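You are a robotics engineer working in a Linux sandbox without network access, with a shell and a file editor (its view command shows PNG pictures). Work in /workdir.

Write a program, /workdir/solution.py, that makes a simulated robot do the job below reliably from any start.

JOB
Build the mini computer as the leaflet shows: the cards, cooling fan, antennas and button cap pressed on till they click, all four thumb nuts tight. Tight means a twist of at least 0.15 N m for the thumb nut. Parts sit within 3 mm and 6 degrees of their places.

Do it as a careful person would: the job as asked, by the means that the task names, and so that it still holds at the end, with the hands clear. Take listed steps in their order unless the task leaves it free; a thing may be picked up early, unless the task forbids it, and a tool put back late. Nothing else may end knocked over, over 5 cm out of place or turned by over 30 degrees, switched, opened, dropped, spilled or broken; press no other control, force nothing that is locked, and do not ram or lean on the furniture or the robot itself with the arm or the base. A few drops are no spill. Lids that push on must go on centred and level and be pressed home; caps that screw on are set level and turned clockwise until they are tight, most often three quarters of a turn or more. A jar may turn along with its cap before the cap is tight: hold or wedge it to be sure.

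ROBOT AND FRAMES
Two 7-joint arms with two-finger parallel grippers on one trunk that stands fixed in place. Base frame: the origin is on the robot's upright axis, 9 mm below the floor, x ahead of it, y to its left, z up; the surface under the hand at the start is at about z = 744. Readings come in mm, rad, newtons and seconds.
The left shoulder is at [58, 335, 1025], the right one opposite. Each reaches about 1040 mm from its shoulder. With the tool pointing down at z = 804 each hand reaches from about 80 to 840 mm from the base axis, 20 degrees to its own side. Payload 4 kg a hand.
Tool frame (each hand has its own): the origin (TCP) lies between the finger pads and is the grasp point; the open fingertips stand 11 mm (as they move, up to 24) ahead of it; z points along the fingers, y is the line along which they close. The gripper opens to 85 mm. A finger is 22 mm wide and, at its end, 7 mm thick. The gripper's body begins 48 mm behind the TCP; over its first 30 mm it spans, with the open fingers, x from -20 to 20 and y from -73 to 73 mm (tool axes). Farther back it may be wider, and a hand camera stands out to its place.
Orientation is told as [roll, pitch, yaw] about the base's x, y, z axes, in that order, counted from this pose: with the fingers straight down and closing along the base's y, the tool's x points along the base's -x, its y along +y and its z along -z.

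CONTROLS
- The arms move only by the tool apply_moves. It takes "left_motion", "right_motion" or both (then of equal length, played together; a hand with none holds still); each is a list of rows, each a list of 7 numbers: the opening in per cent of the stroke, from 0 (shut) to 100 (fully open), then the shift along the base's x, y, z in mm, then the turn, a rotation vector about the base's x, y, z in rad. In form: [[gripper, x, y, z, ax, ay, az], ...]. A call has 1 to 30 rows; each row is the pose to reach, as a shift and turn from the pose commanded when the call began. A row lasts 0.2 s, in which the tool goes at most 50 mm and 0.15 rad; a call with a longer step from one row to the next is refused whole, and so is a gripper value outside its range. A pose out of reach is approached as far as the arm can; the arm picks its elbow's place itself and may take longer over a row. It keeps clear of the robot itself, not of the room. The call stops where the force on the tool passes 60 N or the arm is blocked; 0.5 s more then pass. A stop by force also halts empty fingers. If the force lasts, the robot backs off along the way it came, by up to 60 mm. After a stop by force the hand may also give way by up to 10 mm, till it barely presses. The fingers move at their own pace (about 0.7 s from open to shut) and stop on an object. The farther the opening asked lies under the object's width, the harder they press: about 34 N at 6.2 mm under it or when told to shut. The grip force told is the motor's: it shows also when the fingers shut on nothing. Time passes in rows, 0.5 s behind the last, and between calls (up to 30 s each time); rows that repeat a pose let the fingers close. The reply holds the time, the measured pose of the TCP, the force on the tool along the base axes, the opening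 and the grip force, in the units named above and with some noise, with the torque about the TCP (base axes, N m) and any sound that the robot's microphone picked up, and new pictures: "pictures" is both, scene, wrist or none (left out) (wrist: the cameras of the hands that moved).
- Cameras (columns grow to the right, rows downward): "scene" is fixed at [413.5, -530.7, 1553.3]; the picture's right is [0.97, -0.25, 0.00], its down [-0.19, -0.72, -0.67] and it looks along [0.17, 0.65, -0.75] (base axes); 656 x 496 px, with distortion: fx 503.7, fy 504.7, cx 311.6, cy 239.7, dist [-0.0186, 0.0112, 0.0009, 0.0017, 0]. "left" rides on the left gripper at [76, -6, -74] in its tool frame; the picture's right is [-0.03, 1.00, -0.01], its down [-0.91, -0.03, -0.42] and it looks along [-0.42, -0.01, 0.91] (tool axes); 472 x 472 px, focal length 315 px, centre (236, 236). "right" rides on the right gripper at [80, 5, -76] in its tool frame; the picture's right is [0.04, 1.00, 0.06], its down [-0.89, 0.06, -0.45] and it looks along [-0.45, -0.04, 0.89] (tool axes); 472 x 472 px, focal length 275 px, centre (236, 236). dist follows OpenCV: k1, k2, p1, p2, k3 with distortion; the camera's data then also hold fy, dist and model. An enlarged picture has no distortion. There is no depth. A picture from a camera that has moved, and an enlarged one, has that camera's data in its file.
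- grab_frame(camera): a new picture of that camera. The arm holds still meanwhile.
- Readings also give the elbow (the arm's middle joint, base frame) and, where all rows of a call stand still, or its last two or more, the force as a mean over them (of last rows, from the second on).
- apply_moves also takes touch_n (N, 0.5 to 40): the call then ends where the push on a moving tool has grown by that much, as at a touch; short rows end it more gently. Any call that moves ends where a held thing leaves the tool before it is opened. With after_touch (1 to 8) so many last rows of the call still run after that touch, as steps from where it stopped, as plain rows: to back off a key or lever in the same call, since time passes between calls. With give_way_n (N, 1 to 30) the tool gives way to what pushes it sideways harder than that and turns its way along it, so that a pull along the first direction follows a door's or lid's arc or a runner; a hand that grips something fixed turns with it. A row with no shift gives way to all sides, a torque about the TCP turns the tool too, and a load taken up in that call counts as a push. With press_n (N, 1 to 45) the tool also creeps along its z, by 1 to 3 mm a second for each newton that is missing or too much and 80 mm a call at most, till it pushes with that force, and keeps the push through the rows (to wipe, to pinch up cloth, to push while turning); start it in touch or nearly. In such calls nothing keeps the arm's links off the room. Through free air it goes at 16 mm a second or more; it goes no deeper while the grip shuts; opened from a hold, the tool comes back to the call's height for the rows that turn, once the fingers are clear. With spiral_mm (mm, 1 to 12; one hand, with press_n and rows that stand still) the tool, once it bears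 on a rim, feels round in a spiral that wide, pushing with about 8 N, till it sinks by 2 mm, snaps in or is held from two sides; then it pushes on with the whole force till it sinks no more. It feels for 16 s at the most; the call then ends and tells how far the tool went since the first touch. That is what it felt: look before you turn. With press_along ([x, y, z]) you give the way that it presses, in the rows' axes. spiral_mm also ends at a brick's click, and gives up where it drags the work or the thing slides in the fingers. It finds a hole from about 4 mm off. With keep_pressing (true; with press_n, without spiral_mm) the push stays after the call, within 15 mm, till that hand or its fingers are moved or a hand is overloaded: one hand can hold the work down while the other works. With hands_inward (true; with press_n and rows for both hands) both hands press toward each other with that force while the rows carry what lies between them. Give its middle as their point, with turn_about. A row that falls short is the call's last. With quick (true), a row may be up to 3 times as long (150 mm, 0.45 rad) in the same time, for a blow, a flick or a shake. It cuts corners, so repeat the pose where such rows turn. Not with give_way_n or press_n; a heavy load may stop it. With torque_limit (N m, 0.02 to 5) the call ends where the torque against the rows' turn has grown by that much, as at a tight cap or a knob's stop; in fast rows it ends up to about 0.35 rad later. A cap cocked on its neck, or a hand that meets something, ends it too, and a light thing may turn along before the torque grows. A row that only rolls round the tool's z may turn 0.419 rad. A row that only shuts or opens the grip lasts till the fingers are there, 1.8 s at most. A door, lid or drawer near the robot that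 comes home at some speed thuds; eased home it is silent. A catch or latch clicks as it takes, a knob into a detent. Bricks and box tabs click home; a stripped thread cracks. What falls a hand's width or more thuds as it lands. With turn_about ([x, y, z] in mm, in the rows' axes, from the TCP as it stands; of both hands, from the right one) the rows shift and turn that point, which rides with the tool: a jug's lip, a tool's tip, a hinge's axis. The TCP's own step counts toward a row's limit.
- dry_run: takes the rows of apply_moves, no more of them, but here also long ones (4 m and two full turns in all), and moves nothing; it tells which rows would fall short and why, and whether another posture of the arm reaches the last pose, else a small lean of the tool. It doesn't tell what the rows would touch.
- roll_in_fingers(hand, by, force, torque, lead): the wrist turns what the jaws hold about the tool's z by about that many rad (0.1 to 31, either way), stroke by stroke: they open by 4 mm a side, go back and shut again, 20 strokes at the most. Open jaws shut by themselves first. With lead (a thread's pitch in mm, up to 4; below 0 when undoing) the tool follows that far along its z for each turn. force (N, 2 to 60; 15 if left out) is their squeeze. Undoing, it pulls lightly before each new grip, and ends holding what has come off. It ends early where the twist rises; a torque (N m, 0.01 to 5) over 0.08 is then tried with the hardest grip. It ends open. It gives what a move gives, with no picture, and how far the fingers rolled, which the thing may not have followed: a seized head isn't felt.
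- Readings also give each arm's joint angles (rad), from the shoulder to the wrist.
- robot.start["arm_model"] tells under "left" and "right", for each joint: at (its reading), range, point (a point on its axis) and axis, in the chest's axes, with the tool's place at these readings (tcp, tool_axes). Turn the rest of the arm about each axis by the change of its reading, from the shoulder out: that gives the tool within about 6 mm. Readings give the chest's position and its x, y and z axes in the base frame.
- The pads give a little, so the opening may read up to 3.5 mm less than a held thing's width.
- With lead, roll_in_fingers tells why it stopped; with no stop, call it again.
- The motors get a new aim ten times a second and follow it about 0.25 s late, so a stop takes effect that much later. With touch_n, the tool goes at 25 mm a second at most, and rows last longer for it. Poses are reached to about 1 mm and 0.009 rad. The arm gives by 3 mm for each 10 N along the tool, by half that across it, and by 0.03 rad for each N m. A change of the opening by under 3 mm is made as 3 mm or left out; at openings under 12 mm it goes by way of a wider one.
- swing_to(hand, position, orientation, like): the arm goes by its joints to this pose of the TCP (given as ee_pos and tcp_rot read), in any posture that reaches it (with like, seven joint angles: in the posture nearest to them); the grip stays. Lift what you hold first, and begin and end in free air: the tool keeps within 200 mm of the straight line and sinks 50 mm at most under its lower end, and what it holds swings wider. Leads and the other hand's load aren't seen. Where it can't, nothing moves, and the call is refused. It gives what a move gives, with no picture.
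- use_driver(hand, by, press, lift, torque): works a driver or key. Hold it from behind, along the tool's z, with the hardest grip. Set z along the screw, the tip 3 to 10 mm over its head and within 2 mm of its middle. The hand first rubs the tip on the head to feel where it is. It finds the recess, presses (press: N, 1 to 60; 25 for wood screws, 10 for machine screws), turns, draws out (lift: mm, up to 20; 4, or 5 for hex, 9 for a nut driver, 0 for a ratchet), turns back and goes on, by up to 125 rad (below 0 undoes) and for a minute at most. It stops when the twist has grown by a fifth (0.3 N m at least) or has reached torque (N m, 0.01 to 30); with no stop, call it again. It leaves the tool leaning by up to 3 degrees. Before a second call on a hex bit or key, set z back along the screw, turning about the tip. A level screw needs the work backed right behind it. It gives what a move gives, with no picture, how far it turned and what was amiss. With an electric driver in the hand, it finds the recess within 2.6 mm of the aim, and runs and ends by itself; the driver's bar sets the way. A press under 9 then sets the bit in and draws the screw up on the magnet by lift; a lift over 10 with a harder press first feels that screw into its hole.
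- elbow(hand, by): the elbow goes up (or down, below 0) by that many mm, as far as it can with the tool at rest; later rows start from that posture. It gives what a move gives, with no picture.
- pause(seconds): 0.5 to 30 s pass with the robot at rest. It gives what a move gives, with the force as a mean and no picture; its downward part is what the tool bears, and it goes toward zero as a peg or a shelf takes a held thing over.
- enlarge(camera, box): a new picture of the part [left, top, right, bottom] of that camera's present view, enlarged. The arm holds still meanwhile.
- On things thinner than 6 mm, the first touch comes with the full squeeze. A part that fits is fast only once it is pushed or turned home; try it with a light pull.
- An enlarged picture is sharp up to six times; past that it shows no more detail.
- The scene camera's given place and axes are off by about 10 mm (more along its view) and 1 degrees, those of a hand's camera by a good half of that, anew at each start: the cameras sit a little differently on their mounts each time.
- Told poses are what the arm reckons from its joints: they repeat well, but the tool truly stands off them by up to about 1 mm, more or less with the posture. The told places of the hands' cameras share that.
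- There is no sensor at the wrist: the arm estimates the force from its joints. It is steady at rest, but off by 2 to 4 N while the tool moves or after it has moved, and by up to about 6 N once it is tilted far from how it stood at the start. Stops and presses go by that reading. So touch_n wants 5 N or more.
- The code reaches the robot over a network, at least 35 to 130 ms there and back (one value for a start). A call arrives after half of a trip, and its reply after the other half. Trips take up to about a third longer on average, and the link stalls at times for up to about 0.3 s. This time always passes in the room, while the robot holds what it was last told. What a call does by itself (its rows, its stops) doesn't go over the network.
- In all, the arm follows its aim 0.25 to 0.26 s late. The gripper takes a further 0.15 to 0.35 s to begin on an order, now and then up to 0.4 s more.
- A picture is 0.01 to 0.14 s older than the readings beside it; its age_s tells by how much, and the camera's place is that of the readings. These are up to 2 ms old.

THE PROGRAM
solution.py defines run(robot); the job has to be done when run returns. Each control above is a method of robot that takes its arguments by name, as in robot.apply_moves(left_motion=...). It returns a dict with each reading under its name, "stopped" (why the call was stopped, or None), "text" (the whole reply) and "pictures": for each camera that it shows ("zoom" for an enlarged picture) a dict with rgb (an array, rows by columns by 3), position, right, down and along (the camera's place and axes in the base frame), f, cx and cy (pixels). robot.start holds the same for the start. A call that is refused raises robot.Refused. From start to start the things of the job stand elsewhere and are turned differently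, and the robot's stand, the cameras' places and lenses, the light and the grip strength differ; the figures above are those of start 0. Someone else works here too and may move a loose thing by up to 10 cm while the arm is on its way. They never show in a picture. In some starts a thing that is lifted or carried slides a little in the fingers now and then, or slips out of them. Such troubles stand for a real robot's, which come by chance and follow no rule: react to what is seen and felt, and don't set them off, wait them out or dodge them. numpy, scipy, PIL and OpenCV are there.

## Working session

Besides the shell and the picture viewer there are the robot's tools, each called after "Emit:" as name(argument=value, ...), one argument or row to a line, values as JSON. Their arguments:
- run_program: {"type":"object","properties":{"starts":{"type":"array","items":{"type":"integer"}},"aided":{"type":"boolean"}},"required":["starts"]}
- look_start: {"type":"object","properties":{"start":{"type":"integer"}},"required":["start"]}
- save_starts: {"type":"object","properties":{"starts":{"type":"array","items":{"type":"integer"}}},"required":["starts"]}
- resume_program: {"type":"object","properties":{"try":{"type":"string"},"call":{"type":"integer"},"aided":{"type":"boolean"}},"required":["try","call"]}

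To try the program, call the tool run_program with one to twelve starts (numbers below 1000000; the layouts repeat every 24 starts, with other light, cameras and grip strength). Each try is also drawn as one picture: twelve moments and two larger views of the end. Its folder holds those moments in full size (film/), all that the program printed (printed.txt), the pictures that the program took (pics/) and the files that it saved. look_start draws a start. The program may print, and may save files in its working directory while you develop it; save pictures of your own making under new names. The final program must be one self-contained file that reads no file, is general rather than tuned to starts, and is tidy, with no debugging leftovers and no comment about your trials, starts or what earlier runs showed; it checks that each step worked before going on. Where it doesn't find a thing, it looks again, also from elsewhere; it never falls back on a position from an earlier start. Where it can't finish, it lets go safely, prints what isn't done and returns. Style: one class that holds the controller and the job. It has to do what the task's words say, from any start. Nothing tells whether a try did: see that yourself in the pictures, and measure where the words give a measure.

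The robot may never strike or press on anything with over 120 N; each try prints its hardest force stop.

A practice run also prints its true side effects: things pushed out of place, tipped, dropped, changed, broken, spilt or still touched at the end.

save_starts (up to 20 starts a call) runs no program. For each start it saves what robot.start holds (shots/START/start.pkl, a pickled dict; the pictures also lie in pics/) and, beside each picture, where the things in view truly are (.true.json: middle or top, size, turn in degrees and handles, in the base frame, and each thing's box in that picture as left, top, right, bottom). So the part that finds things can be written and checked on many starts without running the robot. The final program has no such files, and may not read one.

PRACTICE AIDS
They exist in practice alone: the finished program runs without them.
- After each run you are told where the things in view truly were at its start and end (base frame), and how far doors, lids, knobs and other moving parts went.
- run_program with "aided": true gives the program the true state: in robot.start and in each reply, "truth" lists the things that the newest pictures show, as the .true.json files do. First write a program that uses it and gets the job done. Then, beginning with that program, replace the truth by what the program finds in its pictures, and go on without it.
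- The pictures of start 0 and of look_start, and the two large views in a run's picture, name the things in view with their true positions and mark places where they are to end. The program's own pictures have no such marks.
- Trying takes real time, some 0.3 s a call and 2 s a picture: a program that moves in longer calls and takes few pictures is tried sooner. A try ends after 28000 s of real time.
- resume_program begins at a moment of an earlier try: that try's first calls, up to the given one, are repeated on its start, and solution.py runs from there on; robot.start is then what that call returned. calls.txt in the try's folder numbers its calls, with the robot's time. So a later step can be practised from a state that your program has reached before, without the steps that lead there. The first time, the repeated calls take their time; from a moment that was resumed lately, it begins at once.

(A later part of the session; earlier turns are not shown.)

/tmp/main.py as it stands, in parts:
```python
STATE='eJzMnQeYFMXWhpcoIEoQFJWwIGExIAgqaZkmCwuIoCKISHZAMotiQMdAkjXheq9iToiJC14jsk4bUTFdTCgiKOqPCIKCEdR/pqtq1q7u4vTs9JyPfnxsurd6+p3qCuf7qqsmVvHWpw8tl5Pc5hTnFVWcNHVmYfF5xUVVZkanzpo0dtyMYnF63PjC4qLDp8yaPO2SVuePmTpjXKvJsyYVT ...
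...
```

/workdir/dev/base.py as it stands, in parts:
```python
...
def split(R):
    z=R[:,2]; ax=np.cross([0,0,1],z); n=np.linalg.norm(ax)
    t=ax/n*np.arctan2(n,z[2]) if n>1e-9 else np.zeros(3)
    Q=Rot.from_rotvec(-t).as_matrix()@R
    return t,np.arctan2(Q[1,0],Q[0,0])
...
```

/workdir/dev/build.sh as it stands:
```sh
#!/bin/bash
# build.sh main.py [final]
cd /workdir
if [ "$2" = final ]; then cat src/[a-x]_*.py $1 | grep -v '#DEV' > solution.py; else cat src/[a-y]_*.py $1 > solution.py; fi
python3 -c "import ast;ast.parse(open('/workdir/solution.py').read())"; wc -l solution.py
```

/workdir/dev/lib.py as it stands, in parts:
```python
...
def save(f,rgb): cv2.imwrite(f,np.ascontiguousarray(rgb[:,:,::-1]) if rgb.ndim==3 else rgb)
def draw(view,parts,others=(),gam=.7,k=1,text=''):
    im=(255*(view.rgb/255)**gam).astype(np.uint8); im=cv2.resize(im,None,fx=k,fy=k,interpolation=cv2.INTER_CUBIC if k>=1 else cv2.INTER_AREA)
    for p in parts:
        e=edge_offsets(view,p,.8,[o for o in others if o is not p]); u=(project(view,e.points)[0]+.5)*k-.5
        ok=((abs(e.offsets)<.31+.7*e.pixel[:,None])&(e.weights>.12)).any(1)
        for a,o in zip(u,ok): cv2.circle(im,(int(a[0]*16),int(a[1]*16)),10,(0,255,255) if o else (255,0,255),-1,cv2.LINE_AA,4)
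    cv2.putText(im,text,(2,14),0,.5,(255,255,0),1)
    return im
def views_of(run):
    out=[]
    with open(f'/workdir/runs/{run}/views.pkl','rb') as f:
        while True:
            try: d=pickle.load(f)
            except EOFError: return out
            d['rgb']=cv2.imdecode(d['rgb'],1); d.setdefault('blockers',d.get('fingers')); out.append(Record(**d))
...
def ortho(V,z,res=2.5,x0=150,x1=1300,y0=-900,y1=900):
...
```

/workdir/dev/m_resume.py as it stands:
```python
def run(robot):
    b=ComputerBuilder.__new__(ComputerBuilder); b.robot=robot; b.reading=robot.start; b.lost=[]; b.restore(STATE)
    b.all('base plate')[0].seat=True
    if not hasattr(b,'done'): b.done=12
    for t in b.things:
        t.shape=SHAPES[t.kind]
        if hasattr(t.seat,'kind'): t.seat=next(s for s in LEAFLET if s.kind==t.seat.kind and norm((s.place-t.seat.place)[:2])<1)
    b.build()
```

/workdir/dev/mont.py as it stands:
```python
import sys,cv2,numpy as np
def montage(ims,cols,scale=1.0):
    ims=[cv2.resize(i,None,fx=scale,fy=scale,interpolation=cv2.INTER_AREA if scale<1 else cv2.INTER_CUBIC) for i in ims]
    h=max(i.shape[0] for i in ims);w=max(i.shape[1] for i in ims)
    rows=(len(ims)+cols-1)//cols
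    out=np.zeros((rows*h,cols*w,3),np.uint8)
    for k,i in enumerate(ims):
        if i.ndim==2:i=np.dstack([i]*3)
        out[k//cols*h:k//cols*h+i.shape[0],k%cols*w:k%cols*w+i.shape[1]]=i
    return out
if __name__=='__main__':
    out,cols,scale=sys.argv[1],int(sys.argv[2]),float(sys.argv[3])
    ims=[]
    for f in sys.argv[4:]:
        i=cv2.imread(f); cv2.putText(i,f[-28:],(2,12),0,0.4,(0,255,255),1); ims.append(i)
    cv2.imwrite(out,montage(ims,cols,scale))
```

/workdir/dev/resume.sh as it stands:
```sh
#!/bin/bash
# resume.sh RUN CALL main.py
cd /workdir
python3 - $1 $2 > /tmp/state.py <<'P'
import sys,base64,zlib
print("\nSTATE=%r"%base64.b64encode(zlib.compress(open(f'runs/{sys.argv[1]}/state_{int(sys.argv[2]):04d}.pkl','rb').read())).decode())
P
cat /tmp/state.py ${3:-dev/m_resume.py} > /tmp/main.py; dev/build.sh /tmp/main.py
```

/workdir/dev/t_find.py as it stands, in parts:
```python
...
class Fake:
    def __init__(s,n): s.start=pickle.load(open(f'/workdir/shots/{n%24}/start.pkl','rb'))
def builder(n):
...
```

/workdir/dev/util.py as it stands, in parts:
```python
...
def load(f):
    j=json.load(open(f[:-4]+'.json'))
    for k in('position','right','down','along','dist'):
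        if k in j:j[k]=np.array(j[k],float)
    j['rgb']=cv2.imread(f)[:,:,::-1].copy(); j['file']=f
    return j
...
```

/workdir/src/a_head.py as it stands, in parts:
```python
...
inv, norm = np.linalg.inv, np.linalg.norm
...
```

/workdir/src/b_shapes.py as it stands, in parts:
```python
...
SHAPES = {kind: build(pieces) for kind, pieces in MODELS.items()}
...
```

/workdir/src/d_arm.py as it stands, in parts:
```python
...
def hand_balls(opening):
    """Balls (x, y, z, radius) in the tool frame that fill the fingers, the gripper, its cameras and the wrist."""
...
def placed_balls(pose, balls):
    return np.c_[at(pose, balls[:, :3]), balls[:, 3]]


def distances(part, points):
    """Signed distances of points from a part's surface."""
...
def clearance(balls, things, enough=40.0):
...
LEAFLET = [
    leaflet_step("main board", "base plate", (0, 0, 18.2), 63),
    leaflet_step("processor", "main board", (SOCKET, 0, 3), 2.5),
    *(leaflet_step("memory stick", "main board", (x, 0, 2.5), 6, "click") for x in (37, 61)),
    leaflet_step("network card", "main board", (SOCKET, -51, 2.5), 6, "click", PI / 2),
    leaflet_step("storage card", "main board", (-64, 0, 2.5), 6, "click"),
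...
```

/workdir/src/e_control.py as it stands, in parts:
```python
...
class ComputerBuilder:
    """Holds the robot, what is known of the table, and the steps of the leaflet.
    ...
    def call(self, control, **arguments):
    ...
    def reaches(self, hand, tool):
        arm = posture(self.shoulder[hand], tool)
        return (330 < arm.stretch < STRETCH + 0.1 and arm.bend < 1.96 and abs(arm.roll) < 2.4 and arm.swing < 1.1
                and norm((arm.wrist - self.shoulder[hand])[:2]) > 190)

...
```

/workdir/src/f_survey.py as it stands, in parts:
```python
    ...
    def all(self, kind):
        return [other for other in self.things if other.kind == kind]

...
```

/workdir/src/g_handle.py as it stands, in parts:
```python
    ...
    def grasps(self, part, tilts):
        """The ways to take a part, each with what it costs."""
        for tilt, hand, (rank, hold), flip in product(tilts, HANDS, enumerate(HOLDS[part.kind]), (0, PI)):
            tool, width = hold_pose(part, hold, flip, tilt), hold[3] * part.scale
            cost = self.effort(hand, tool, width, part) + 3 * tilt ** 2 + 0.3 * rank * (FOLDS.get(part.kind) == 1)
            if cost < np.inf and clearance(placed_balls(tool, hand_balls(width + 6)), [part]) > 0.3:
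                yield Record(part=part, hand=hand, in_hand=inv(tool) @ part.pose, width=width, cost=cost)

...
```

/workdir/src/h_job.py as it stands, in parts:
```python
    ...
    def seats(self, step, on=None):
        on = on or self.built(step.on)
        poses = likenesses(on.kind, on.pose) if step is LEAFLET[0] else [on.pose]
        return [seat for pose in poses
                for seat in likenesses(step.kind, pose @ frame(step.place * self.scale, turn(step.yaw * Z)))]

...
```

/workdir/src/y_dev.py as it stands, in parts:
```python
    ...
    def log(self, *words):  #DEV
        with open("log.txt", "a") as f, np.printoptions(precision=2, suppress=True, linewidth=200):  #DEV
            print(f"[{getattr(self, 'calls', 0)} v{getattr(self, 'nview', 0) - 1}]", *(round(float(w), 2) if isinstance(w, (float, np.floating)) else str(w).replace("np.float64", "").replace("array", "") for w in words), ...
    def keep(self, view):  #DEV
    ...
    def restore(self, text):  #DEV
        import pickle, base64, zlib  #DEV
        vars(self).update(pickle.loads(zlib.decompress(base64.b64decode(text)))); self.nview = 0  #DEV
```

```bash
cd /workdir; cat runs/014_start0/log.txt | cut -c1-120; for s in 2 3 8 21; do echo "#### $s"; sed -n '/===== base/,$p' runs/015_start$s/log.txt | grep -v -e lookout -e ' work ' | cut -c1-210; done
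```

```text
[344 v-1] open [-0.17, 0.19, 0.08] 2.1 27.0 29.0 [430.0, 186.0, 819.0] []
[347 v-1] shut [-0.14, 0.0, 0.2] 2.1 27.0 29.0 [430.0, 186.0, 819.0] []
[350 v-1] cw0 [-0.19, 0.1, 0.04] 2.1 27.0 29.0 [430.0, 186.0, 819.0] []
[353 v-1] cw1 [-0.2, 0.06, 0.37] 2.09 27.0 29.0 [430.0, 186.0, 819.0] []
[356 v-1] cw2 [-0.22, 0.5, 0.33] 2.08 27.0 29.0 [430.0, 186.0, 819.0] []
[359 v-1] cw3 [-0.07, 0.57, 0.37] 2.06 27.0 29.0 [430.0, 186.0, 819.0] []
[362 v-1] cw4 [-0.06, 0.04, 0.24] 2.05 27.0 29.0 [430.0, 186.0, 819.0] []
[365 v-1] cw5 [-0.03, -0.12, 0.21] 2.04 27.0 29.0 [430.0, 186.0, 819.0] []
[368 v-1] cw6 [-0.04, 0.17, 0.18] 2.03 27.0 29.0 [430.0, 186.0, 819.0] []
[371 v-1] cw7 [0.02, 0.48, 0.29] 2.01 27.0 29.0 [430.0, 186.0, 819.0] []
[374 v-1] cw8 [0.01, 0.09, 0.17] 2.0 27.0 29.0 [430.0, 186.0, 819.0] []
[377 v-1] cw9 [0.05, 0.12, 0.3] 1.99 27.0 28.0 [429.0, 186.0, 819.0] []
[380 v-1] open [-0.03, 0.36, 0.09] 1.99 27.0 28.0 [429.0, 186.0, 819.0] []
[383 v-1] shut [0.03, 0.14, 0.23] 1.99 27.0 28.0 [429.0, 186.0, 819.0] []
[386 v-1] ccw0 [-0.13, 0.11, 0.17] 2.0 27.0 28.0 [429.0, 186.0, 819.0] []
[389 v-1] ccw1 [0.02, 0.26, 0.22] 2.02 27.0 28.0 [429.0, 186.0, 819.0] []
[392 v-1] ccw2 [0.05, -0.05, 0.24] 2.03 27.0 28.0 [429.0, 186.0, 819.0] []
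[395 v-1] ccw3 [0.03, 0.46, 0.27] 2.05 27.0 28.0 [429.0, 186.0, 819.0] []
[398 v-1] ccw4 [0.07, 0.11, 0.11] 2.06 27.0 28.0 [429.0, 186.0, 819.0] []
[401 v-1] ccw5 [0.04, -0.27, 0.24] 2.08 27.0 28.0 [429.0, 186.0, 819.0] []
[404 v-1] ccw6 [-0.13, 0.3, 0.26] 2.09 27.0 28.0 [429.0, 186.0, 819.0] []
[407 v-1] ccw7 [-0.13, 0.03, -0.05] 2.1 27.0 29.0 [429.0, 186.0, 819.0] []
[410 v-1] ccw8 [-0.1, 0.36, -0.04] 2.12 27.0 29.0 [429.0, 186.0, 819.0] []
[413 v-1] ccw9 [-0.1, 0.19, 0.08] 2.14 27.0 29.0 [429.0, 186.0, 819.0] []
#### 2
[53 v23] ===== base
[53 v23] ===== main board
[53 v23] plan left 1 0.46 [720.08 214.23 734.68] [543.1  -13.65 752.02] ((-1.6567598800272745), ([-0.15,  0.01,  0.  ])) ((1.5738384909183787), ([ 0.15,  0.  , -0.  ]))
[58 v24] look main board [3.21 6.38 0.  ] 0.05 0.1 0.16
[58 v24] TROUBLE the main board isn't where it was
[66 v27] main board [([768.0, 240.0], (0.57), (0.93))]
[66 v27] plan left 1 0.82 [767.74 239.98 734.68] [543.1  -13.65 752.02] ((3.0495797925821955), ([-0.01, -0.15,  0.  ])) ((-3.1385504894665073), ([ 0.  , -0.15,  0.  ]))
[69 v28] look main board [-0.23 -0.25  0.  ] -0.02 0.63 0.97
[73 v28] gripped 30.8 30.79 56.2 [ 0.64 -0.14  0.19]
[75 v29] hold main board [ 0.04 -0.64 -0.21] [-0.36  0.31  0.18] 0.89 0.89 0.44 w 30.8
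[78 v31] hold main board [-0.07  0.09  0.08] [ 0.06  0.12 -0.14] 0.92 0.92 0.45 w 30.8
[81 v31] apply_moves stopped in row 23 (left hand): TOUCH
[81 v31] touch [ 0.31 -0.23  0.  ] [-0.7, -0.6, 1.7]
[84 v32] seated [-0.34 -0.14 -0.23] [ 0.12  0.17 -0.22] 0.9
[84 v32] ===== processor
[84 v32] plan right 1 0.06 [ 639.28 -353.2   749.93] [543.04  -1.82 754.88] ((2.687232359775304), ([-0., -0.,  0.])) ((-3.137519852001906), ([-0., -0.,  0.]))
[88 v33] look processor [ 0.48 -0.46  0.  ] 0.81 0.5 0.9
[92 v33] gripped 29.7 28.59 56.0 [-0.04  0.37 -0.19]
[94 v34] hold processor [ 0.78 -0.75  0.16] [-0.18 -0.49 -0.44] 0.75 0.79 0.39 w 29.7
[97 v36] hold processor [-0.03  0.13 -0.08] [0.09 0.07 0.02] 0.51 0.5 0.2 w 29.7
[100 v36] apply_moves stopped in row 7 (right hand): TOUCH
[100 v36] touch [ 0.45  0.35 -0.8 ] [1.0, 0.1, 2.4]
[103 v37] seated [ 1.9  -0.21  2.73] [ 0.03  0.93 -0.02] 0.87
[103 v37] ===== memory stick
[103 v37] plan right 2 0.17 [ 744.66 -261.11  742.3 ] [543.01 -48.95 754.41] ((2.7972584113406955), ([-0.05, -0.14,  0.  ])) ((-3.141564737950928), ([ 0.  , -0.15,  0.  ]))
[106 v38] look memory stick [ 1.1  -0.57  0.  ] 0.26 0.78 1.0
[110 v38] gripped 4.8 4.58 52.9 [0.16 0.25 0.77]
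[112 v39] hold memory stick [ 0.   -0.39  0.1 ] [-0.16  0.01  0.15] 1.0 0.93 0.24 w 4.8
[115 v41] hold memory stick [ 0.06 -0.34  0.12] [0.07 0.06 0.06] 1.0 1.0 0.28 w 4.8
[118 v41] apply_moves heard: snap | stopped in row 8 (right hand): TOUCH
[118 v41] touch [0.68 0.06 0.18] [1.1, 0.1, 2.1]
[118 v41] pressed True [0.68 0.06 0.18] [1.1, 0.1, 2.1]
[121 v42] seated [ 0.03 -0.18 -0.94] [ 0.54 -0.04  0.05] 1.0
[121 v42] ===== memory stick
[121 v42] plan right 0 0.2 [ 756.99 -227.37  742.3 ] [ 560.   -128.21  734.68] ((2.804424739048953), ([-0.05, -0.14,  0.  ])) ((3.066224126848113), ([-0.01, -0.15,  0.  ]))
[123 v43] look memory stick [0.37 0.16 0.  ] 0.07 0.75 0.83
[127 v43] gripped 4.8 4.58 53.1 [ 0.21 -0.3   0.05]
[128 v43] apply_moves stopped in row 7 (right hand): the held thing left the tool; the commanded pose is now the measured one
[128 v43] TROUBLE stopped in row 7 (right hand): the held thing left the tool; the commanded pose is now the measured one
[137 v47] memory stick [([757.0, -226.0], (0.68), (0.94)), ([571.0, -103.0], (0.47), (0.75)), ([739.0, -291.0], (0.16), (0.27)), ([725.0, -300.0], (0.17), (0.2))]
[137 v47] plan right 0 0.2 [ 756.55 -226.05  742.3 ] [ 560.   -127.82  734.68] ((2.8170987564923777), ([-0.05, -0.14,  0.  ])) ((3.0788981442915113), ([-0.01, -0.15,  0.  ]))
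[140 v48] look memory stick [ 0.9 -0.5  0. ] -0.71 0.74 0.94
[144 v48] gripped 4.8 4.58 52.8 [-0.43  0.07 -0.34]
[146 v49] hold memory stick [ 0.1  -0.18  0.09] [ 0.07  0.07 -0.  ] 1.0 0.9 0.23 w 4.8
[147 v49] apply_moves stopped in row 4 (right hand): the held thing left the tool; the commanded pose is now the measured one
[147 v49] TROUBLE stopped in row 4 (right hand): the held thing left the tool; the commanded pose is now the measured one
[156 v53] memory stick [([722.0, -257.0], (0.44), (0.61)), ([727.0, -286.0], (0.25), (0.52)), ([543.0, -104.0], (0.51), (0.59)), ([709.0, -268.0], (0.22), (0.24))]
[156 v53] TROUBLE neither hand can take the memory stick
[156 v53] TROUBLE neither hand can take the memory stick
[156 v53] TROUBLE neither hand can take the memory stick
#### 3
[51 v22] ===== base
[51 v22] base move [-40.   0.  -0.] [ 0.   -0.   -0.26] left 0.07
[57 v23] look base plate [-0.24  0.81  0.  ] -0.13 0.45 0.96
[61 v23] gripped 5.5 5.34 86.0 [-0.38 -0.17 -0.18]
[63 v24] hold base plate [0.46 0.74 0.09] [-0.29 -0.16 -1.37] 0.79 0.31 0.09 w 5.5
[65 v25] hold base plate [ 0.09 -0.12 -0.  ] [-0.01  0.02  0.2 ] 0.79 0.47 0.11 w 5.5
[68 v25] ===== main board
[68 v25] plan left 1 0.08 [482.51 261.1  728.55] [645.01  84.58 745.61] ((-2.606791980256982), ([-0., -0.,  0.])) ((1.2472890074466403), ([ 0.,  0., -0.]))
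[71 v26] look main board [-0.24  1.3  -0.  ] 0.07 0.61 0.95
[75 v26] gripped 0.0 20.14 77.8 [0.71 0.02 2.06]
[76 v26] TROUBLE the fingers missed the main board
[77 v26] plan left 1 0.08 [482.27 262.4  728.55] [645.01  84.58 745.61] ((-2.6056533141038996), ([-0., -0.,  0.])) ((1.2472890074466403), ([ 0.,  0., -0.]))
[79 v27] look main board [ 6.34 -1.08  0.  ] -5.64 0.07 0.05
[79 v27] TROUBLE the main board isn't where it was
[85 v29] main board [([560.0, 268.0], (0.6), (0.87))]
[85 v29] plan left 1 0.16 [559.92 268.11 728.55] [645.01  84.58 745.61] ((-2.596487801710369), ([-0.08,  0.13,  0.  ])) ((1.2472890074466403), ([ 0.14, -0.05,  0.  ]))
[88 v30] look main board [-0.41  0.92 -0.  ] 0.15 0.62 0.94
[92 v30] gripped 20.5 20.14 87.5 [ 0.27  1.   -0.06]
[94 v31] hold main board [ 0.57 -0.89 -1.93] [-0.37 -0.77 -0.11] 0.89 0.89 0.31 w 20.5
[98 v33] hold main board [-0.17 -0.05 -0.49] [ 0.06  0.06 -0.19] 0.94 0.94 0.38 w 20.5
[101 v33] apply_moves stopped in row 23 (left hand): TOUCH
[101 v33] touch [ 0.61 -0.24  0.35] [0.4, 0.7, 1.7]
[104 v34] seated [-0.9   0.8  -0.72] [ 0.36  0.28 -0.34] 0.94
[104 v34] ===== processor
[104 v34] plan right 1 0.23 [ 680.21 -302.25  743.54] [642.53  73.18 748.42] ((-2.8269720033970267), ([ 0.05, -0.14,  0.  ])) ((-1.9134737173597318), ([ 0.14, -0.05,  0.  ]))
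[108 v35] look processor [-1.88  0.67  0.  ] -0.31 0.47 0.65
[112 v35] gripped 28.4 28.11 87.7 [ 0.37 -0.22  0.31]
[114 v36] hold processor [ 1.22 -0.93 -0.47] [ 0.06  0.04 -1.32] 0.84 0.73 0.42 w 28.4
[115 v36] apply_moves stopped in row 6 (right hand): the held thing left the tool; the commanded pose is now the measured one
[115 v36] TROUBLE stopped in row 6 (right hand): the held thing left the tool; the commanded pose is now the measured one
[125 v40] processor [([656.0, -175.0], (0.19), (0.2)), ([634.0, -181.0], (0.17), (0.02)), ([711.0, -179.0], (0.12), (0.22))]
[125 v40] TROUBLE the processor can't be found
[133 v43] processor [([656.0, -175.0], (0.18), (0.22)), ([631.0, -182.0], (0.16), (0.14))]
[133 v43] TROUBLE the processor can't be found
[141 v46] processor [([656.0, -175.0], (0.19), (0.2)), ([719.0, -178.0], (0.1), (0.2))]
[141 v46] TROUBLE the processor can't be found
[149 v49] processor [([656.0, -175.0], (0.2), (0.22)), ([631.0, -181.0], (0.17), (0.15)), ([731.0, -175.0], (0.14), (0.18))]
[149 v49] TROUBLE the processor can't be found
#### 8
[52 v22] ===== base
[52 v22] base move [-40.   0.   0.] [ 0.    0.   -1.31] left 0.25
[57 v23] look base plate [-0.18 -0.5  -0.  ] -0.06 0.56 0.96
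[61 v23] gripped 5.5 5.28 72.2 [ 0.23 -0.6   0.69]
[63 v24] hold base plate [-0.72  1.81 -0.51] [ 0.47  0.06 -2.33] 0.65 0.53 0.13 w 5.5
[65 v25] hold base plate [ 6.56 12.27  0.35] [ 0.66  0.31 -3.68] 0.37 0.69 0.15 w 5.5
[68 v25] ===== main board
[68 v25] plan left 1 1.5 [895.71 322.22 731.11] [653.99   4.5  747.97] ((-3.019816281630507), ([ 0.05, -0.45,  0.  ])) ((3.1095963983888097), ([-0.01, -0.45,  0.  ]))
[71 v26] look main board [0.28 0.23 0.  ] -0.01 0.64 0.95
[75 v26] gripped 30.0 29.92 73.6 [-0.06 -0.6   0.22]
[77 v27] hold main board [ 0.03  0.25 -0.69] [ 0.    0.01 -0.38] 0.98 0.98 0.62 w 30.0
[80 v29] hold main board [-0.23  0.09  0.15] [-0.04 -0.12 -0.25] 0.99 0.99 0.59 w 30.0
[83 v29] apply_moves stopped in row 22 (left hand): TOUCH
[83 v29] touch [0.3  0.3  0.26] [-0.2, -0.7, 1.1]
[86 v30] seated [ 0.38  0.25 -0.11] [-0.08  0.16  0.01] 0.96
[86 v30] ===== processor
[86 v30] plan right 1 0.16 [ 688.21 -296.07  745.93] [646.68  -0.63 750.74] ((3.1226101588860318), ([-0.  , -0.15,  0.  ])) ((-3.0983829064814135), ([ 0.01, -0.15,  0.  ]))
[90 v31] look processor [ 0.3  -0.07  0.  ] 0.6 0.46 0.59
[94 v31] gripped 28.8 27.79 74.0 [-0.04  0.77  0.53]
[96 v32] hold processor [ 2.18 -1.14 -0.18] [ 2.02 -0.76 -2.7 ] 0.8 0.83 0.41 w 28.8
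[99 v34] hold processor [-0.03 -0.01  0.25] [-0.47  0.12  0.31] 0.75 0.71 0.31 w 28.8
[102 v34] touch [ 0.01 -0.42 -1.42] [-1.8, -1.4, 5.2]
[105 v35] seated [-0.27  1.72  3.11] [-0.02  0.11  0.  ] 0.17
[105 v35] ===== memory stick
[105 v35] plan right 2 0.29 [ 752.55 -171.79  738.52] [644.88  44.73 750.28] ((3.1392139037665334), ([-0.  , -0.15,  0.  ])) ((-3.097098492266703), ([ 0.01, -0.15,  0.  ]))
[107 v35] apply_moves stopped in row 1 (right hand): the held thing left the tool; the commanded pose is now the measured one
[108 v36] look memory stick [7.01 2.18 0.  ] -1.2 0.28 0.45
[108 v36] TROUBLE the memory stick isn't where it was
[116 v39] memory stick [([716.0, -72.0], (0.56), (0.64)), ([721.0, -91.0], (0.45), (0.45)), ([678.0, -106.0], (0.33), (0.52)), ([697.0, -209.0], (0.18), (0.18))]
[116 v39] plan right 1 0.31 [ 752.68 -139.37  738.52] [644.88  44.73 750.28] ((-3.139472386105652), ([ 0.  , -0.15,  0.  ])) ((-3.097098492266703), ([ 0.01, -0.15,  0.  ]))
[119 v40] look memory stick [4.85 3.41 0.  ] -4.12 0.17 0.34
[119 v40] TROUBLE the memory stick isn't where it was
[127 v43] memory stick [([720.0, -91.0], (0.45), (0.51)), ([784.0, -167.0], (0.15), (0.27)), ([690.0, -209.0], (0.16), (0.21)), ([797.0, -209.0], (0.09), (0.25))]
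[127 v43] TROUBLE neither hand can take the memory stick
[127 v43] TROUBLE neither hand can take the memory stick
[127 v43] TROUBLE neither hand can take the memory stick
#### 21
[52 v23] ===== base
[52 v23] base move [-60.   0.   0.] [-0.    0.   -0.79] right 0.11
[56 v24] look base plate [-0.23 -0.1   0.  ] -0.03 0.35 0.95
[60 v24] gripped 5.8 5.4 48.3 [ 0.05 -0.    0.16]
[62 v25] hold base plate [ 0.06 -0.11  0.04] [-0.07 -0.03 -0.17] 0.5 0.52 0.13 w 5.8
[65 v26] hold base plate [11.94 12.4  -0.07] [ -0.04   0.26 -16.47] 0.43 0.52 0.13 w 5.8
[65 v26] TROUBLE apply_moves was refused: row 1 steps farther than a row can; nothing moved
[66 v26] base move [-60.   0.   0.] [-0.    0.   -0.79] right 0.11
[69 v27] hold base plate [ 0.35  0.22 -0.36] [-0.17 -1.1  -0.74] 0.25 0.26 0.1 w 5.8
[72 v27] ===== main board
[72 v27] plan left 1 0.56 [777.94 104.61 741.03] [641.76 -67.84 758.26] ((2.4641745017082632), ([-0.19, -0.23,  0.  ])) ((1.9114380170719696), ([-0.28, -0.1 ,  0.  ]))
[77 v28] look main board [ 0.4  -0.33  0.  ] 0.09 0.66 0.95
[81 v28] gripped 20.8 20.36 49.8 [ 0.29 -0.42  1.11]
[83 v29] hold main board [ 0.64 -0.46 -0.06] [ 0.22 -0.07 -0.33] 0.97 0.97 0.53 w 20.8
[86 v31] hold main board [0.04 0.11 0.03] [-0.12 -0.2   0.06] 0.98 0.98 0.49 w 20.8
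[89 v31] touch [ 0.34 -0.94 -0.44] [1.2, -0.2, 2.9]
[92 v32] seated [ 0.41 -0.48 -0.19] [ 0.28  0.1  -0.11] 0.97
[92 v32] ===== processor
[92 v32] plan right 1 0.09 [ 635.93 -369.63  756.18] [622.9  -81.18 761.1 ] ((2.6559603652964823), ([ 0., -0.,  0.])) ((-2.9595228798744686), ([-0., -0.,  0.]))
[97 v33] look processor [0.42 0.36 0.  ] 0.05 0.47 0.81
[102 v33] gripped 0.0 28.41 39.6 [0.42 0.2  2.06]
[103 v33] TROUBLE the fingers missed the processor
[104 v33] plan right 1 0.09 [ 636.35 -369.28  756.18] [622.9  -81.18 761.1 ] ((2.656792520118635), ([ 0.,  0., -0.])) ((-2.9595228798744686), ([-0., -0.,  0.]))
[107 v34] look processor [-2.3  -1.31  0.  ] 7.37 0.19 0.39
[107 v34] TROUBLE the processor isn't where it was
[117 v37] processor [([628.0, -383.0], (0.36), (0.4)), ([698.0, -258.0], (0.15), (0.09)), ([749.0, -270.0], (0.14), (0.17))]
[117 v37] TROUBLE the processor can't be found
[125 v40] processor [([628.0, -383.0], (0.36), (0.44)), ([700.0, -255.0], (0.15), (0.09))]
[125 v40] TROUBLE the processor can't be found
[133 v43] processor [([628.0, -383.0], (0.35), (0.4)), ([701.0, -252.0], (0.16), (0.12))]
[133 v43] TROUBLE the processor can't be found
```

```bash
cd /workdir; tr() { sed -n "$2p" runs/$1/trace.txt | sed 's/ q \[.*\] \[.*\] \(\[.*\]\)\?$/ /; s/apply_moves//; s/_motion//' | cut -c1-190; }; tr 015_start8 93,107; echo; tr 015_start3 111,116; echo; tr 015_start21 99,103; echo; tr 015_start2 127,129;  tr 015_start2 144,148; cd dev; python3 - <<'E'
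from lib import *
ims=[]
for r,n in (('015_start8',(31,32,35)),('015_start3',(35,36,37)),('015_start21',(33,34)),('015_start2',(34,37,44,50))):
    V=views_of(r);ims+=[draw(V[i],[],text=r[9:]+' '+str(i)) for i in n]
save('/workdir/view/a.png',montage(ims,4,.85))
E
```

```text
93  right {'right': 4, 'touch_n': 7} t 216.9 [686.6, -295.4, 773.6] [0.002, 0.149, 3.133] F [-1.0, -0.7, 2.6] T [0.03, -0.05, -0.11] w 36.7 0.0 
94  right {'right': 2} t 218.4 [686.6, -295.3, 773.9] [0.002, 0.149, 3.133] F [-0.8, -0.4, 3.5] T [0.02, 0.0, -0.12] w 28.8 74.0 
95  right {'right': 7} t 220.4 [686.5, -295.8, 798.7] [0.002, 0.149, 3.133] F [-0.8, -1.4, 2.1] T [0.02, -0.01, -0.1] w 28.8 73.6 
96 enlarge right {'camera': 'right', 'box': [162, 248, 336, 422]} t 220.4 [686.5, -295.8, 798.7] [0.002, 0.149, 3.133] F [-0.8, -1.4, 2.1] T [0.02, -0.01, -0.1] w 28.8 73.6 
97  right {'right': 15} t 224.2 [601.8, -0.8, 860.7] [-0.007, 0.196, -3.061] F [-0.7, -1.0, 2.6] T [-0.11, 0.01, -0.15] w 28.8 73.9 
98 grab_frame right {'camera': 'right'} t 224.2 [601.8, -0.8, 860.7] [-0.007, 0.196, -3.061] F [-0.7, -1.0, 2.6] T [-0.11, 0.01, -0.15] w 28.8 73.9 
99 enlarge right {'camera': 'right', 'box': [164, 249, 334, 419]} t 224.2 [601.8, -0.8, 860.7] [-0.007, 0.196, -3.061] F [-0.7, -1.0, 2.6] T [-0.11, 0.01, -0.15] w 28.8 73.9 
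100  right {'right': 5} t 225.9 [645.0, -1.2, 794.5] [-0.008, 0.195, -3.072] F [-1.6, -1.8, 2.3] T [0.02, 0.03, -0.22] w 28.8 73.2 
101  right {'right': 4, 'touch_n': 7} t 227.3 [644.4, -0.8, 786.8] [-0.008, 0.195, -3.072] F [-0.1, -1.1, 0.2] T [0.12, 0.01, -0.18] w 28.8 73.5 
102  right {'right': 7, 'touch_n': 7} t 229.2 [644.7, -1.3, 779.0] [0.0, 0.192, -3.061] F [-1.8, -1.4, 5.2] T [0.1, -0.12, -0.03] w 28.8 73.5 
103  right {'right': 2} t 230.6 [645.0, -1.0, 776.5] [-0.002, 0.187, -3.063] F [0.2, -1.2, 3.4] T [0.19, 0.09, -0.13] w 37.2 3.3 
104  right {'right': 7} t 232.5 [644.9, -1.3, 856.1] [-0.003, 0.187, -3.063] F [0.0, -1.7, -0.7] T [0.09, 0.22, -0.09] w 37.2 3.2 
105 enlarge right {'camera': 'right', 'box': [191, 224, 293, 326]} t 232.5 [644.9, -1.3, 856.1] [-0.003, 0.187, -3.063] F [0.0, -1.7, -0.7] T [0.09, 0.22, -0.09] w 37.2 3.2 
106  right {'right': 12} t 235.6 [727.2, -171.5, 834.2] [-0.002, 0.154, 3.138] F [-1.2, -2.1, 0.1] T [0.0, -0.13, 0.01] w 37.2 3.1 
107  right {'right': 2} t 237.1 [726.7, -171.6, 833.7] [-0.002, 0.154, 3.138] F [-0.3, -0.6, -0.1] T [-0.16, 0.21, -0.16] w 12.7 0.1 

111  right {'right': 4, 'touch_n': 7} t 260.7 [676.9, -302.4, 771.3] [0.005, 0.145, -2.833] F [-0.6, 0.2, 0.2] T [-0.09, -0.01, 0.18] w 37.6 0.1 
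112  right {'right': 2} t 262.3 [677.0, -302.2, 771.3] [0.005, 0.145, -2.833] F [-0.6, 0.3, 0.2] T [-0.1, -0.02, 0.18] w 28.4 87.7 
113  right {'right': 7} t 264.3 [676.7, -302.3, 796.7] [0.005, 0.145, -2.833] F [-0.4, -0.7, -3.0] T [0.15, 0.03, 0.1] w 28.4 87.8 
114 enlarge right {'camera': 'right', 'box': [166, 228, 324, 386]} t 264.3 [676.7, -302.3, 796.7] [0.005, 0.145, -2.833] F [-0.4, -0.7, -3.0] T [0.15, 0.03, 0.1] w 28.4 87.8 
115  right {'right': 16} t 266.4 [654.9, -184.4, 858.1] [0.003, 0.143, -2.515] F [0.4, -0.7, -0.6] T [0.24, -0.05, 0.13] w 0.0 69.1 
116 grab_frame right {'camera': 'right'} t 266.4 [654.9, -184.4, 858.1] [0.003, 0.143, -2.515] F [0.4, -0.7, -0.6] T [0.24, -0.05, 0.13] w 0.0 69.1 

99 elbow right {'hand': 'right', 'by': 150} t 236.3 [636.8, -369.2, 797.2] [-0.001, -0.002, 2.66] F [1.0, -1.3, -1.9] T [0.35, 0.16, -0.05] w 38.1 0.1 
100  right {'right': 3, 'touch_n': 7} t 237.5 [636.0, -369.9, 787.6] [-0.001, 0.0, 2.658] F [-0.6, -1.0, 0.6] T [0.24, -0.14, 0.12] w 38.1 0.0 
101  right {'right': 4, 'touch_n': 7} t 239.0 [637.0, -369.0, 782.5] [-0.001, 0.0, 2.658] F [-1.5, -0.6, -0.1] T [0.24, -0.27, -0.01] w 38.1 0.1 
102  right {'right': 2} t 240.8 [636.7, -369.1, 784.3] [-0.002, 0.002, 2.649] F [-0.1, -1.6, 2.3] T [0.3, -0.2, 0.08] w 0.0 39.6 
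103  right {'right': 2} t 242.4 [636.2, -369.1, 782.2] [-0.002, 0.002, 2.649] F [-0.9, -1.3, -1.8] T [0.39, -0.22, 0.16] w 38.1 0.0 

127  right {'right': 2} t 268.1 [755.8, -226.9, 781.4] [0.0, 0.147, 2.807] F [-0.5, 1.3, 0.1] T [-0.2, -0.15, 0.16] w 4.8 53.1 
128  right {'right': 7} t 269.8 [755.9, -226.0, 807.5] [0.0, 0.149, 2.807] F [1.3, 1.9, -0.9] T [-0.26, 0.05, -0.19] w 0.0 44.6 
129 grab_frame right {'camera': 'right'} t 269.8 [755.9, -226.0, 807.5] [0.0, 0.149, 2.807] F [1.3, 1.9, -0.9] T [-0.26, 0.05, -0.19] w 0.0 44.6 
144  right {'right': 2} t 293.9 [755.0, -226.0, 781.0] [-0.006, 0.152, 2.796] F [0.7, 1.4, 2.2] T [-0.14, 0.03, 0.13] w 4.8 52.8 
145  right {'right': 7} t 295.9 [755.4, -225.9, 806.2] [-0.006, 0.152, 2.796] F [0.7, -0.3, -0.7] T [0.08, 0.05, -0.15] w 4.8 52.6 
146 enlarge right {'camera': 'right', 'box': [101, 189, 363, 451]} t 295.9 [755.4, -225.9, 806.2] [-0.006, 0.152, 2.796] F [0.7, -0.3, -0.7] T [0.08, 0.05, -0.15] w 4.8 52.6 
147  right {'right': 14} t 297.4 [734.0, -216.6, 864.4] [-0.005, 0.155, 2.831] F [0.5, 0.3, 2.5] T [0.1, -0.05, 0.16] w 0.0 44.9 
148 grab_frame right {'camera': 'right'} t 297.4 [734.0, -216.6, 864.4] [-0.005, 0.155, 2.831] F [0.5, 0.3, 2.5] T [0.1, -0.05, 0.16] w 0.0 44.9 
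```

View /workdir/view/a.png

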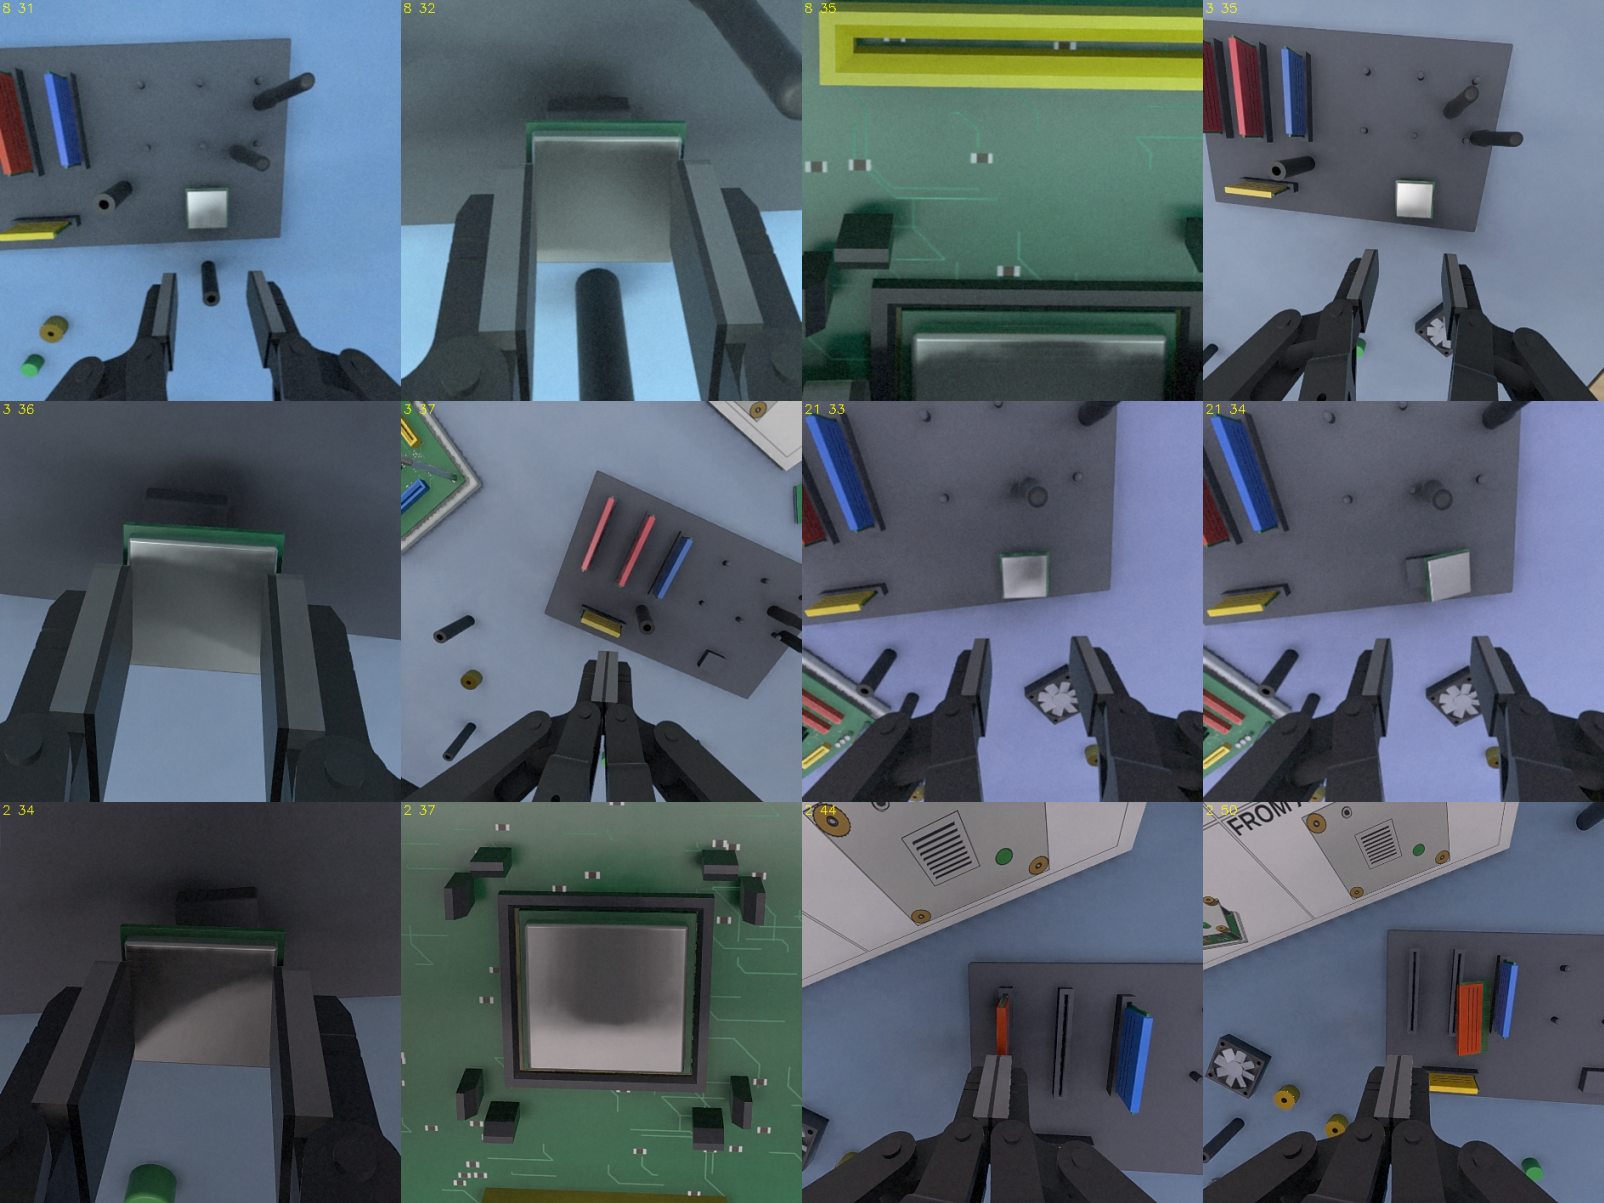

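```bash
cd /workdir; cat > dev/m_torque.py <<'E'
def run(robot):
    b=ComputerBuilder.__new__(ComputerBuilder); b.robot=robot; b.reading=robot.start; b.restore(STATE)
    h='left';b.opening[h]=32
    def note(tag):
        r=b.call('grab_frame',camera=h)
        t=min((t for t in r['truth'] if t['name']=='thumb nut'),key=lambda t:-t['centre'][2]);p=[t for t in r['truth'] if t['name']=='top plate'][0]
        b.log(tag,'nut',t['yaw'],'plate',p['yaw'],p['centre'],r['t'])
    note('start')
    b.call('roll_in_fingers',hand=h,by=-1.5,lead=-1.0,torque=0.6);note('undone')
    for T in (0.05,0.1,0.15,0.2,0.25,0.3,0.4,0.6,1.0):
        b.call('roll_in_fingers',hand=h,by=3.0,lead=1.0,torque=T);note(T)
E
dev/resume.sh 013_start0 342 dev/m_torque.py
cat > dev/state.py <<'E'
from lib import *
class Fake:
    def __init__(s,n): s.start=pickle.load(open(f'/workdir/shots/{n%24}/start.pkl','rb'))
def state(run,call):
    b=ComputerBuilder(Fake(int(run.split('start')[1])));f=sorted(glob.glob(f'/workdir/runs/{run}/state_*.pkl'));f=[x for x in f if int(x[-8:-4])<=call][-1] if call else f[0]
    vars(b).update(pickle.load(open(f,'rb')))
    for t in b.things:
        t.shape=SHAPES[t.kind]
        if hasattr(t.seat,'kind'): t.seat=next(s for s in LEAFLET if s.kind==t.seat.kind and norm((s.place-t.seat.place)[:2])<1)
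    b.log=lambda *a:print(*[str(x).replace('np.float64','') for x in a]);return b
E
cd dev; python3 - <<'E'
from state import *
b=state('015_start2',121);p=[t for t in b.all('memory stick') if not t.seat][0]
for g in b.grasps(p,(0,.15,-.15,.3,-.3)):
    for s in b.seats(LEAFLET[3]):
        tool=s@inv(g.in_hand);B=placed_balls(tool,hand_balls(g.width+9))
        d=[(t.kind,round(clearance(B,[t]),1),hand_balls(g.width+9)[(distances(t,B[:,:3])-B[:,3]).argmin()].round()) for t in b.things if t.seat]
        print(g.hand,round(g.cost,2),b.reaches(g.hand,tool),min(d,key=lambda x:x[1]))
E
```

```text
1363 solution.py
right 0.24 False ('memory stick', np.float64(-0.2), array([-3., 16., 13.,  5.]))
right 0.24 True ('memory stick', np.float64(-0.2), array([ -3., -16.,  13.,   5.]))
right 0.19 False ('memory stick', np.float64(-0.2), array([-3., 16., 13.,  5.]))
right 0.19 True ('memory stick', np.float64(-0.2), array([ -3., -16.,  13.,   5.]))
right 0.34 False ('memory stick', np.float64(-0.2), array([-3., 16., 13.,  5.]))
right 0.34 True ('memory stick', np.float64(-0.2), array([ -3., -16.,  13.,   5.]))
```

Emit:
resume_program(
  try="013_start0",
  call=353,
  aided=true,
)

```text
start 0: the program crashed; ended at 807 s after 1 calls; force stops 0; side effects: none; picture: runs/016_start0/film.png
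truly, at the start (base frame, mm): base plate middle [429.0, 185.0, 784.0], turned -151.0 degrees; main board middle [664.0, 364.0, 754.0], turned -76.0 degrees; processor middle [683.0, -127.0, 762.0], turned 105.0 degrees; top plate middle [440.0, 385.0, 753.0], turned 13.0 degrees; spacer middle [668.0, -169.0, 775.0], turned -129.0 degrees; spacer middle [535.0, 23.0, 767.0], turned 59.0 degrees; spacer middle [643.0, 151.0, 767.0], turned 85.0 degrees; spacer middle [438.0, 33.0, 767.0], turned -153.0 degrees; memory stick middle [735.0, 52.0, 767.0], turned -82.0 degrees; memory stick middle [740.0, 16.0, 767.0], turned -82.0 degrees; storage card middle [745.0, -21.0, 767.0], turned -82.0 degrees; network card middle [665.0, 6.0, 767.0], turned 98.0 degrees; thumb nut middle [547.0, -122.0, 750.0], turned 27.0 degrees; thumb nut middle [462.0, -3.0, 750.0], turned 106.0 degrees; thumb nut middle [910.0, -95.0, 750.0], turned -175.0 degrees; antenna middle [778.0, -166.0, 792.0], turned -122.0 degrees
truly, at the end (base frame, mm): base plate middle [430.0, 185.0, 784.0], turned -151.0 degrees; main board middle [431.0, 186.0, 772.0], turned 29.0 degrees; top plate middle [430.0, 186.0, 819.0], turned 29.0 degrees; spacer middle [523.0, 170.0, 787.0], turned -100.0 degrees; spacer middle [337.0, 201.0, 787.0], turned 84.0 degrees; spacer middle [394.0, 98.0, 787.0], turned 78.0 degrees; network card middle [445.0, 135.0, 779.0], turned -151.0 degrees; thumb nut middle [547.0, -122.0, 750.0], turned 27.0 degrees; thumb nut middle [462.0, -3.0, 750.0], turned 106.0 degrees; thumb nut middle [910.0, -95.0, 750.0], turned -175.0 degrees; thumb nut middle [465.0, 273.0, 818.0], turned 15.0 degrees; antenna middle [778.0, -167.0, 792.0], turned -122.0 degrees; antenna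 middle [722.0, -149.0, 792.0], turned 88.0 degrees; button cap middle [742.0, -216.0, 750.0], turned 57.0 degrees; purple plug middle [512.0, -486.0, 750.0], turned 3.0 degrees; purple patch lead middle [542.0, -560.0, 747.0]
Traceback (most recent call last):
  File "solution.py", line 1360, in run
    note('start')
    ~~~~^^^^^^^^^
  File "solution.py", line 1359, in note
    b.log(tag,'nut',t['yaw'],'plate',p['yaw'],p['centre'],r['t'])
                                                          ~^^^^^
KeyError: 't'
```

```bash
cd /workdir; sed -i "s/,r\['t'\])/,b.reading['t'])/" dev/m_torque.py; dev/resume.sh 013_start0 342 dev/m_torque.py; cd dev; python3 - <<'E'
from lib import *
ims=[]
for r in ('011_start0','015_start3','015_start8','015_start21'):
    V=views_of(r)[:8];ims.append((255*(ortho(V,735,2.4,200,1150,-900,900)/255)**.7).astype(np.uint8))
save('/workdir/view/a.png',montage(ims,2,1))
E
```

```text
1363 solution.py
```

Emit:
resume_program(
  try="013_start0",
  call=353,
  aided=true,
)

```text
start 0: the program ran to its end; ended at 951 s after 21 calls; force stops 0; side effects: none; picture: runs/017_start0/film.png
truly, at the start (base frame, mm): base plate middle [429.0, 185.0, 784.0], turned -151.0 degrees; main board middle [664.0, 364.0, 754.0], turned -76.0 degrees; processor middle [683.0, -127.0, 762.0], turned 105.0 degrees; top plate middle [440.0, 385.0, 753.0], turned 13.0 degrees; spacer middle [668.0, -169.0, 775.0], turned -129.0 degrees; spacer middle [535.0, 23.0, 767.0], turned 59.0 degrees; spacer middle [643.0, 151.0, 767.0], turned 85.0 degrees; spacer middle [438.0, 33.0, 767.0], turned -153.0 degrees; memory stick middle [735.0, 52.0, 767.0], turned -82.0 degrees; memory stick middle [740.0, 16.0, 767.0], turned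 -82.0 degrees; storage card middle [745.0, -21.0, 767.0], turned -82.0 degrees; network card middle [665.0, 6.0, 767.0], turned 98.0 degrees; thumb nut middle [547.0, -122.0, 750.0], turned 27.0 degrees; thumb nut middle [462.0, -3.0, 750.0], turned 106.0 degrees; thumb nut middle [910.0, -95.0, 750.0], turned -175.0 degrees; antenna middle [778.0, -166.0, 792.0], turned -122.0 degrees
truly, at the end (base frame, mm): base plate middle [490.0, 180.0, 784.0], turned -116.0 degrees; main board middle [491.0, 181.0, 772.0], turned 64.0 degrees; top plate middle [490.0, 181.0, 819.0], turned 65.0 degrees; spacer middle [405.0, 139.0, 787.0], turned 119.0 degrees; spacer middle [511.0, 88.0, 787.0], turned 114.0 degrees; spacer middle [469.0, 273.0, 786.0], turned -80.0 degrees; storage card middle [463.0, 124.0, 779.0], turned 64.0 degrees; thumb nut middle [547.0, -122.0, 750.0], turned 27.0 degrees; thumb nut middle [462.0, -3.0, 750.0], turned 106.0 degrees; thumb nut middle [910.0, -95.0, 750.0], turned -175.0 degrees; thumb nut middle [469.0, 272.0, 818.0], turned 40.0 degrees; antenna middle [778.0, -167.0, 792.0], turned -122.0 degrees; antenna middle [722.0, -149.0, 792.0], turned 88.0 degrees; button cap middle [742.0, -216.0, 750.0], turned 57.0 degrees; purple plug middle [512.0, -486.0, 750.0], turned 3.0 degrees; purple patch lead middle [542.0, -560.0, 747.0]
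```

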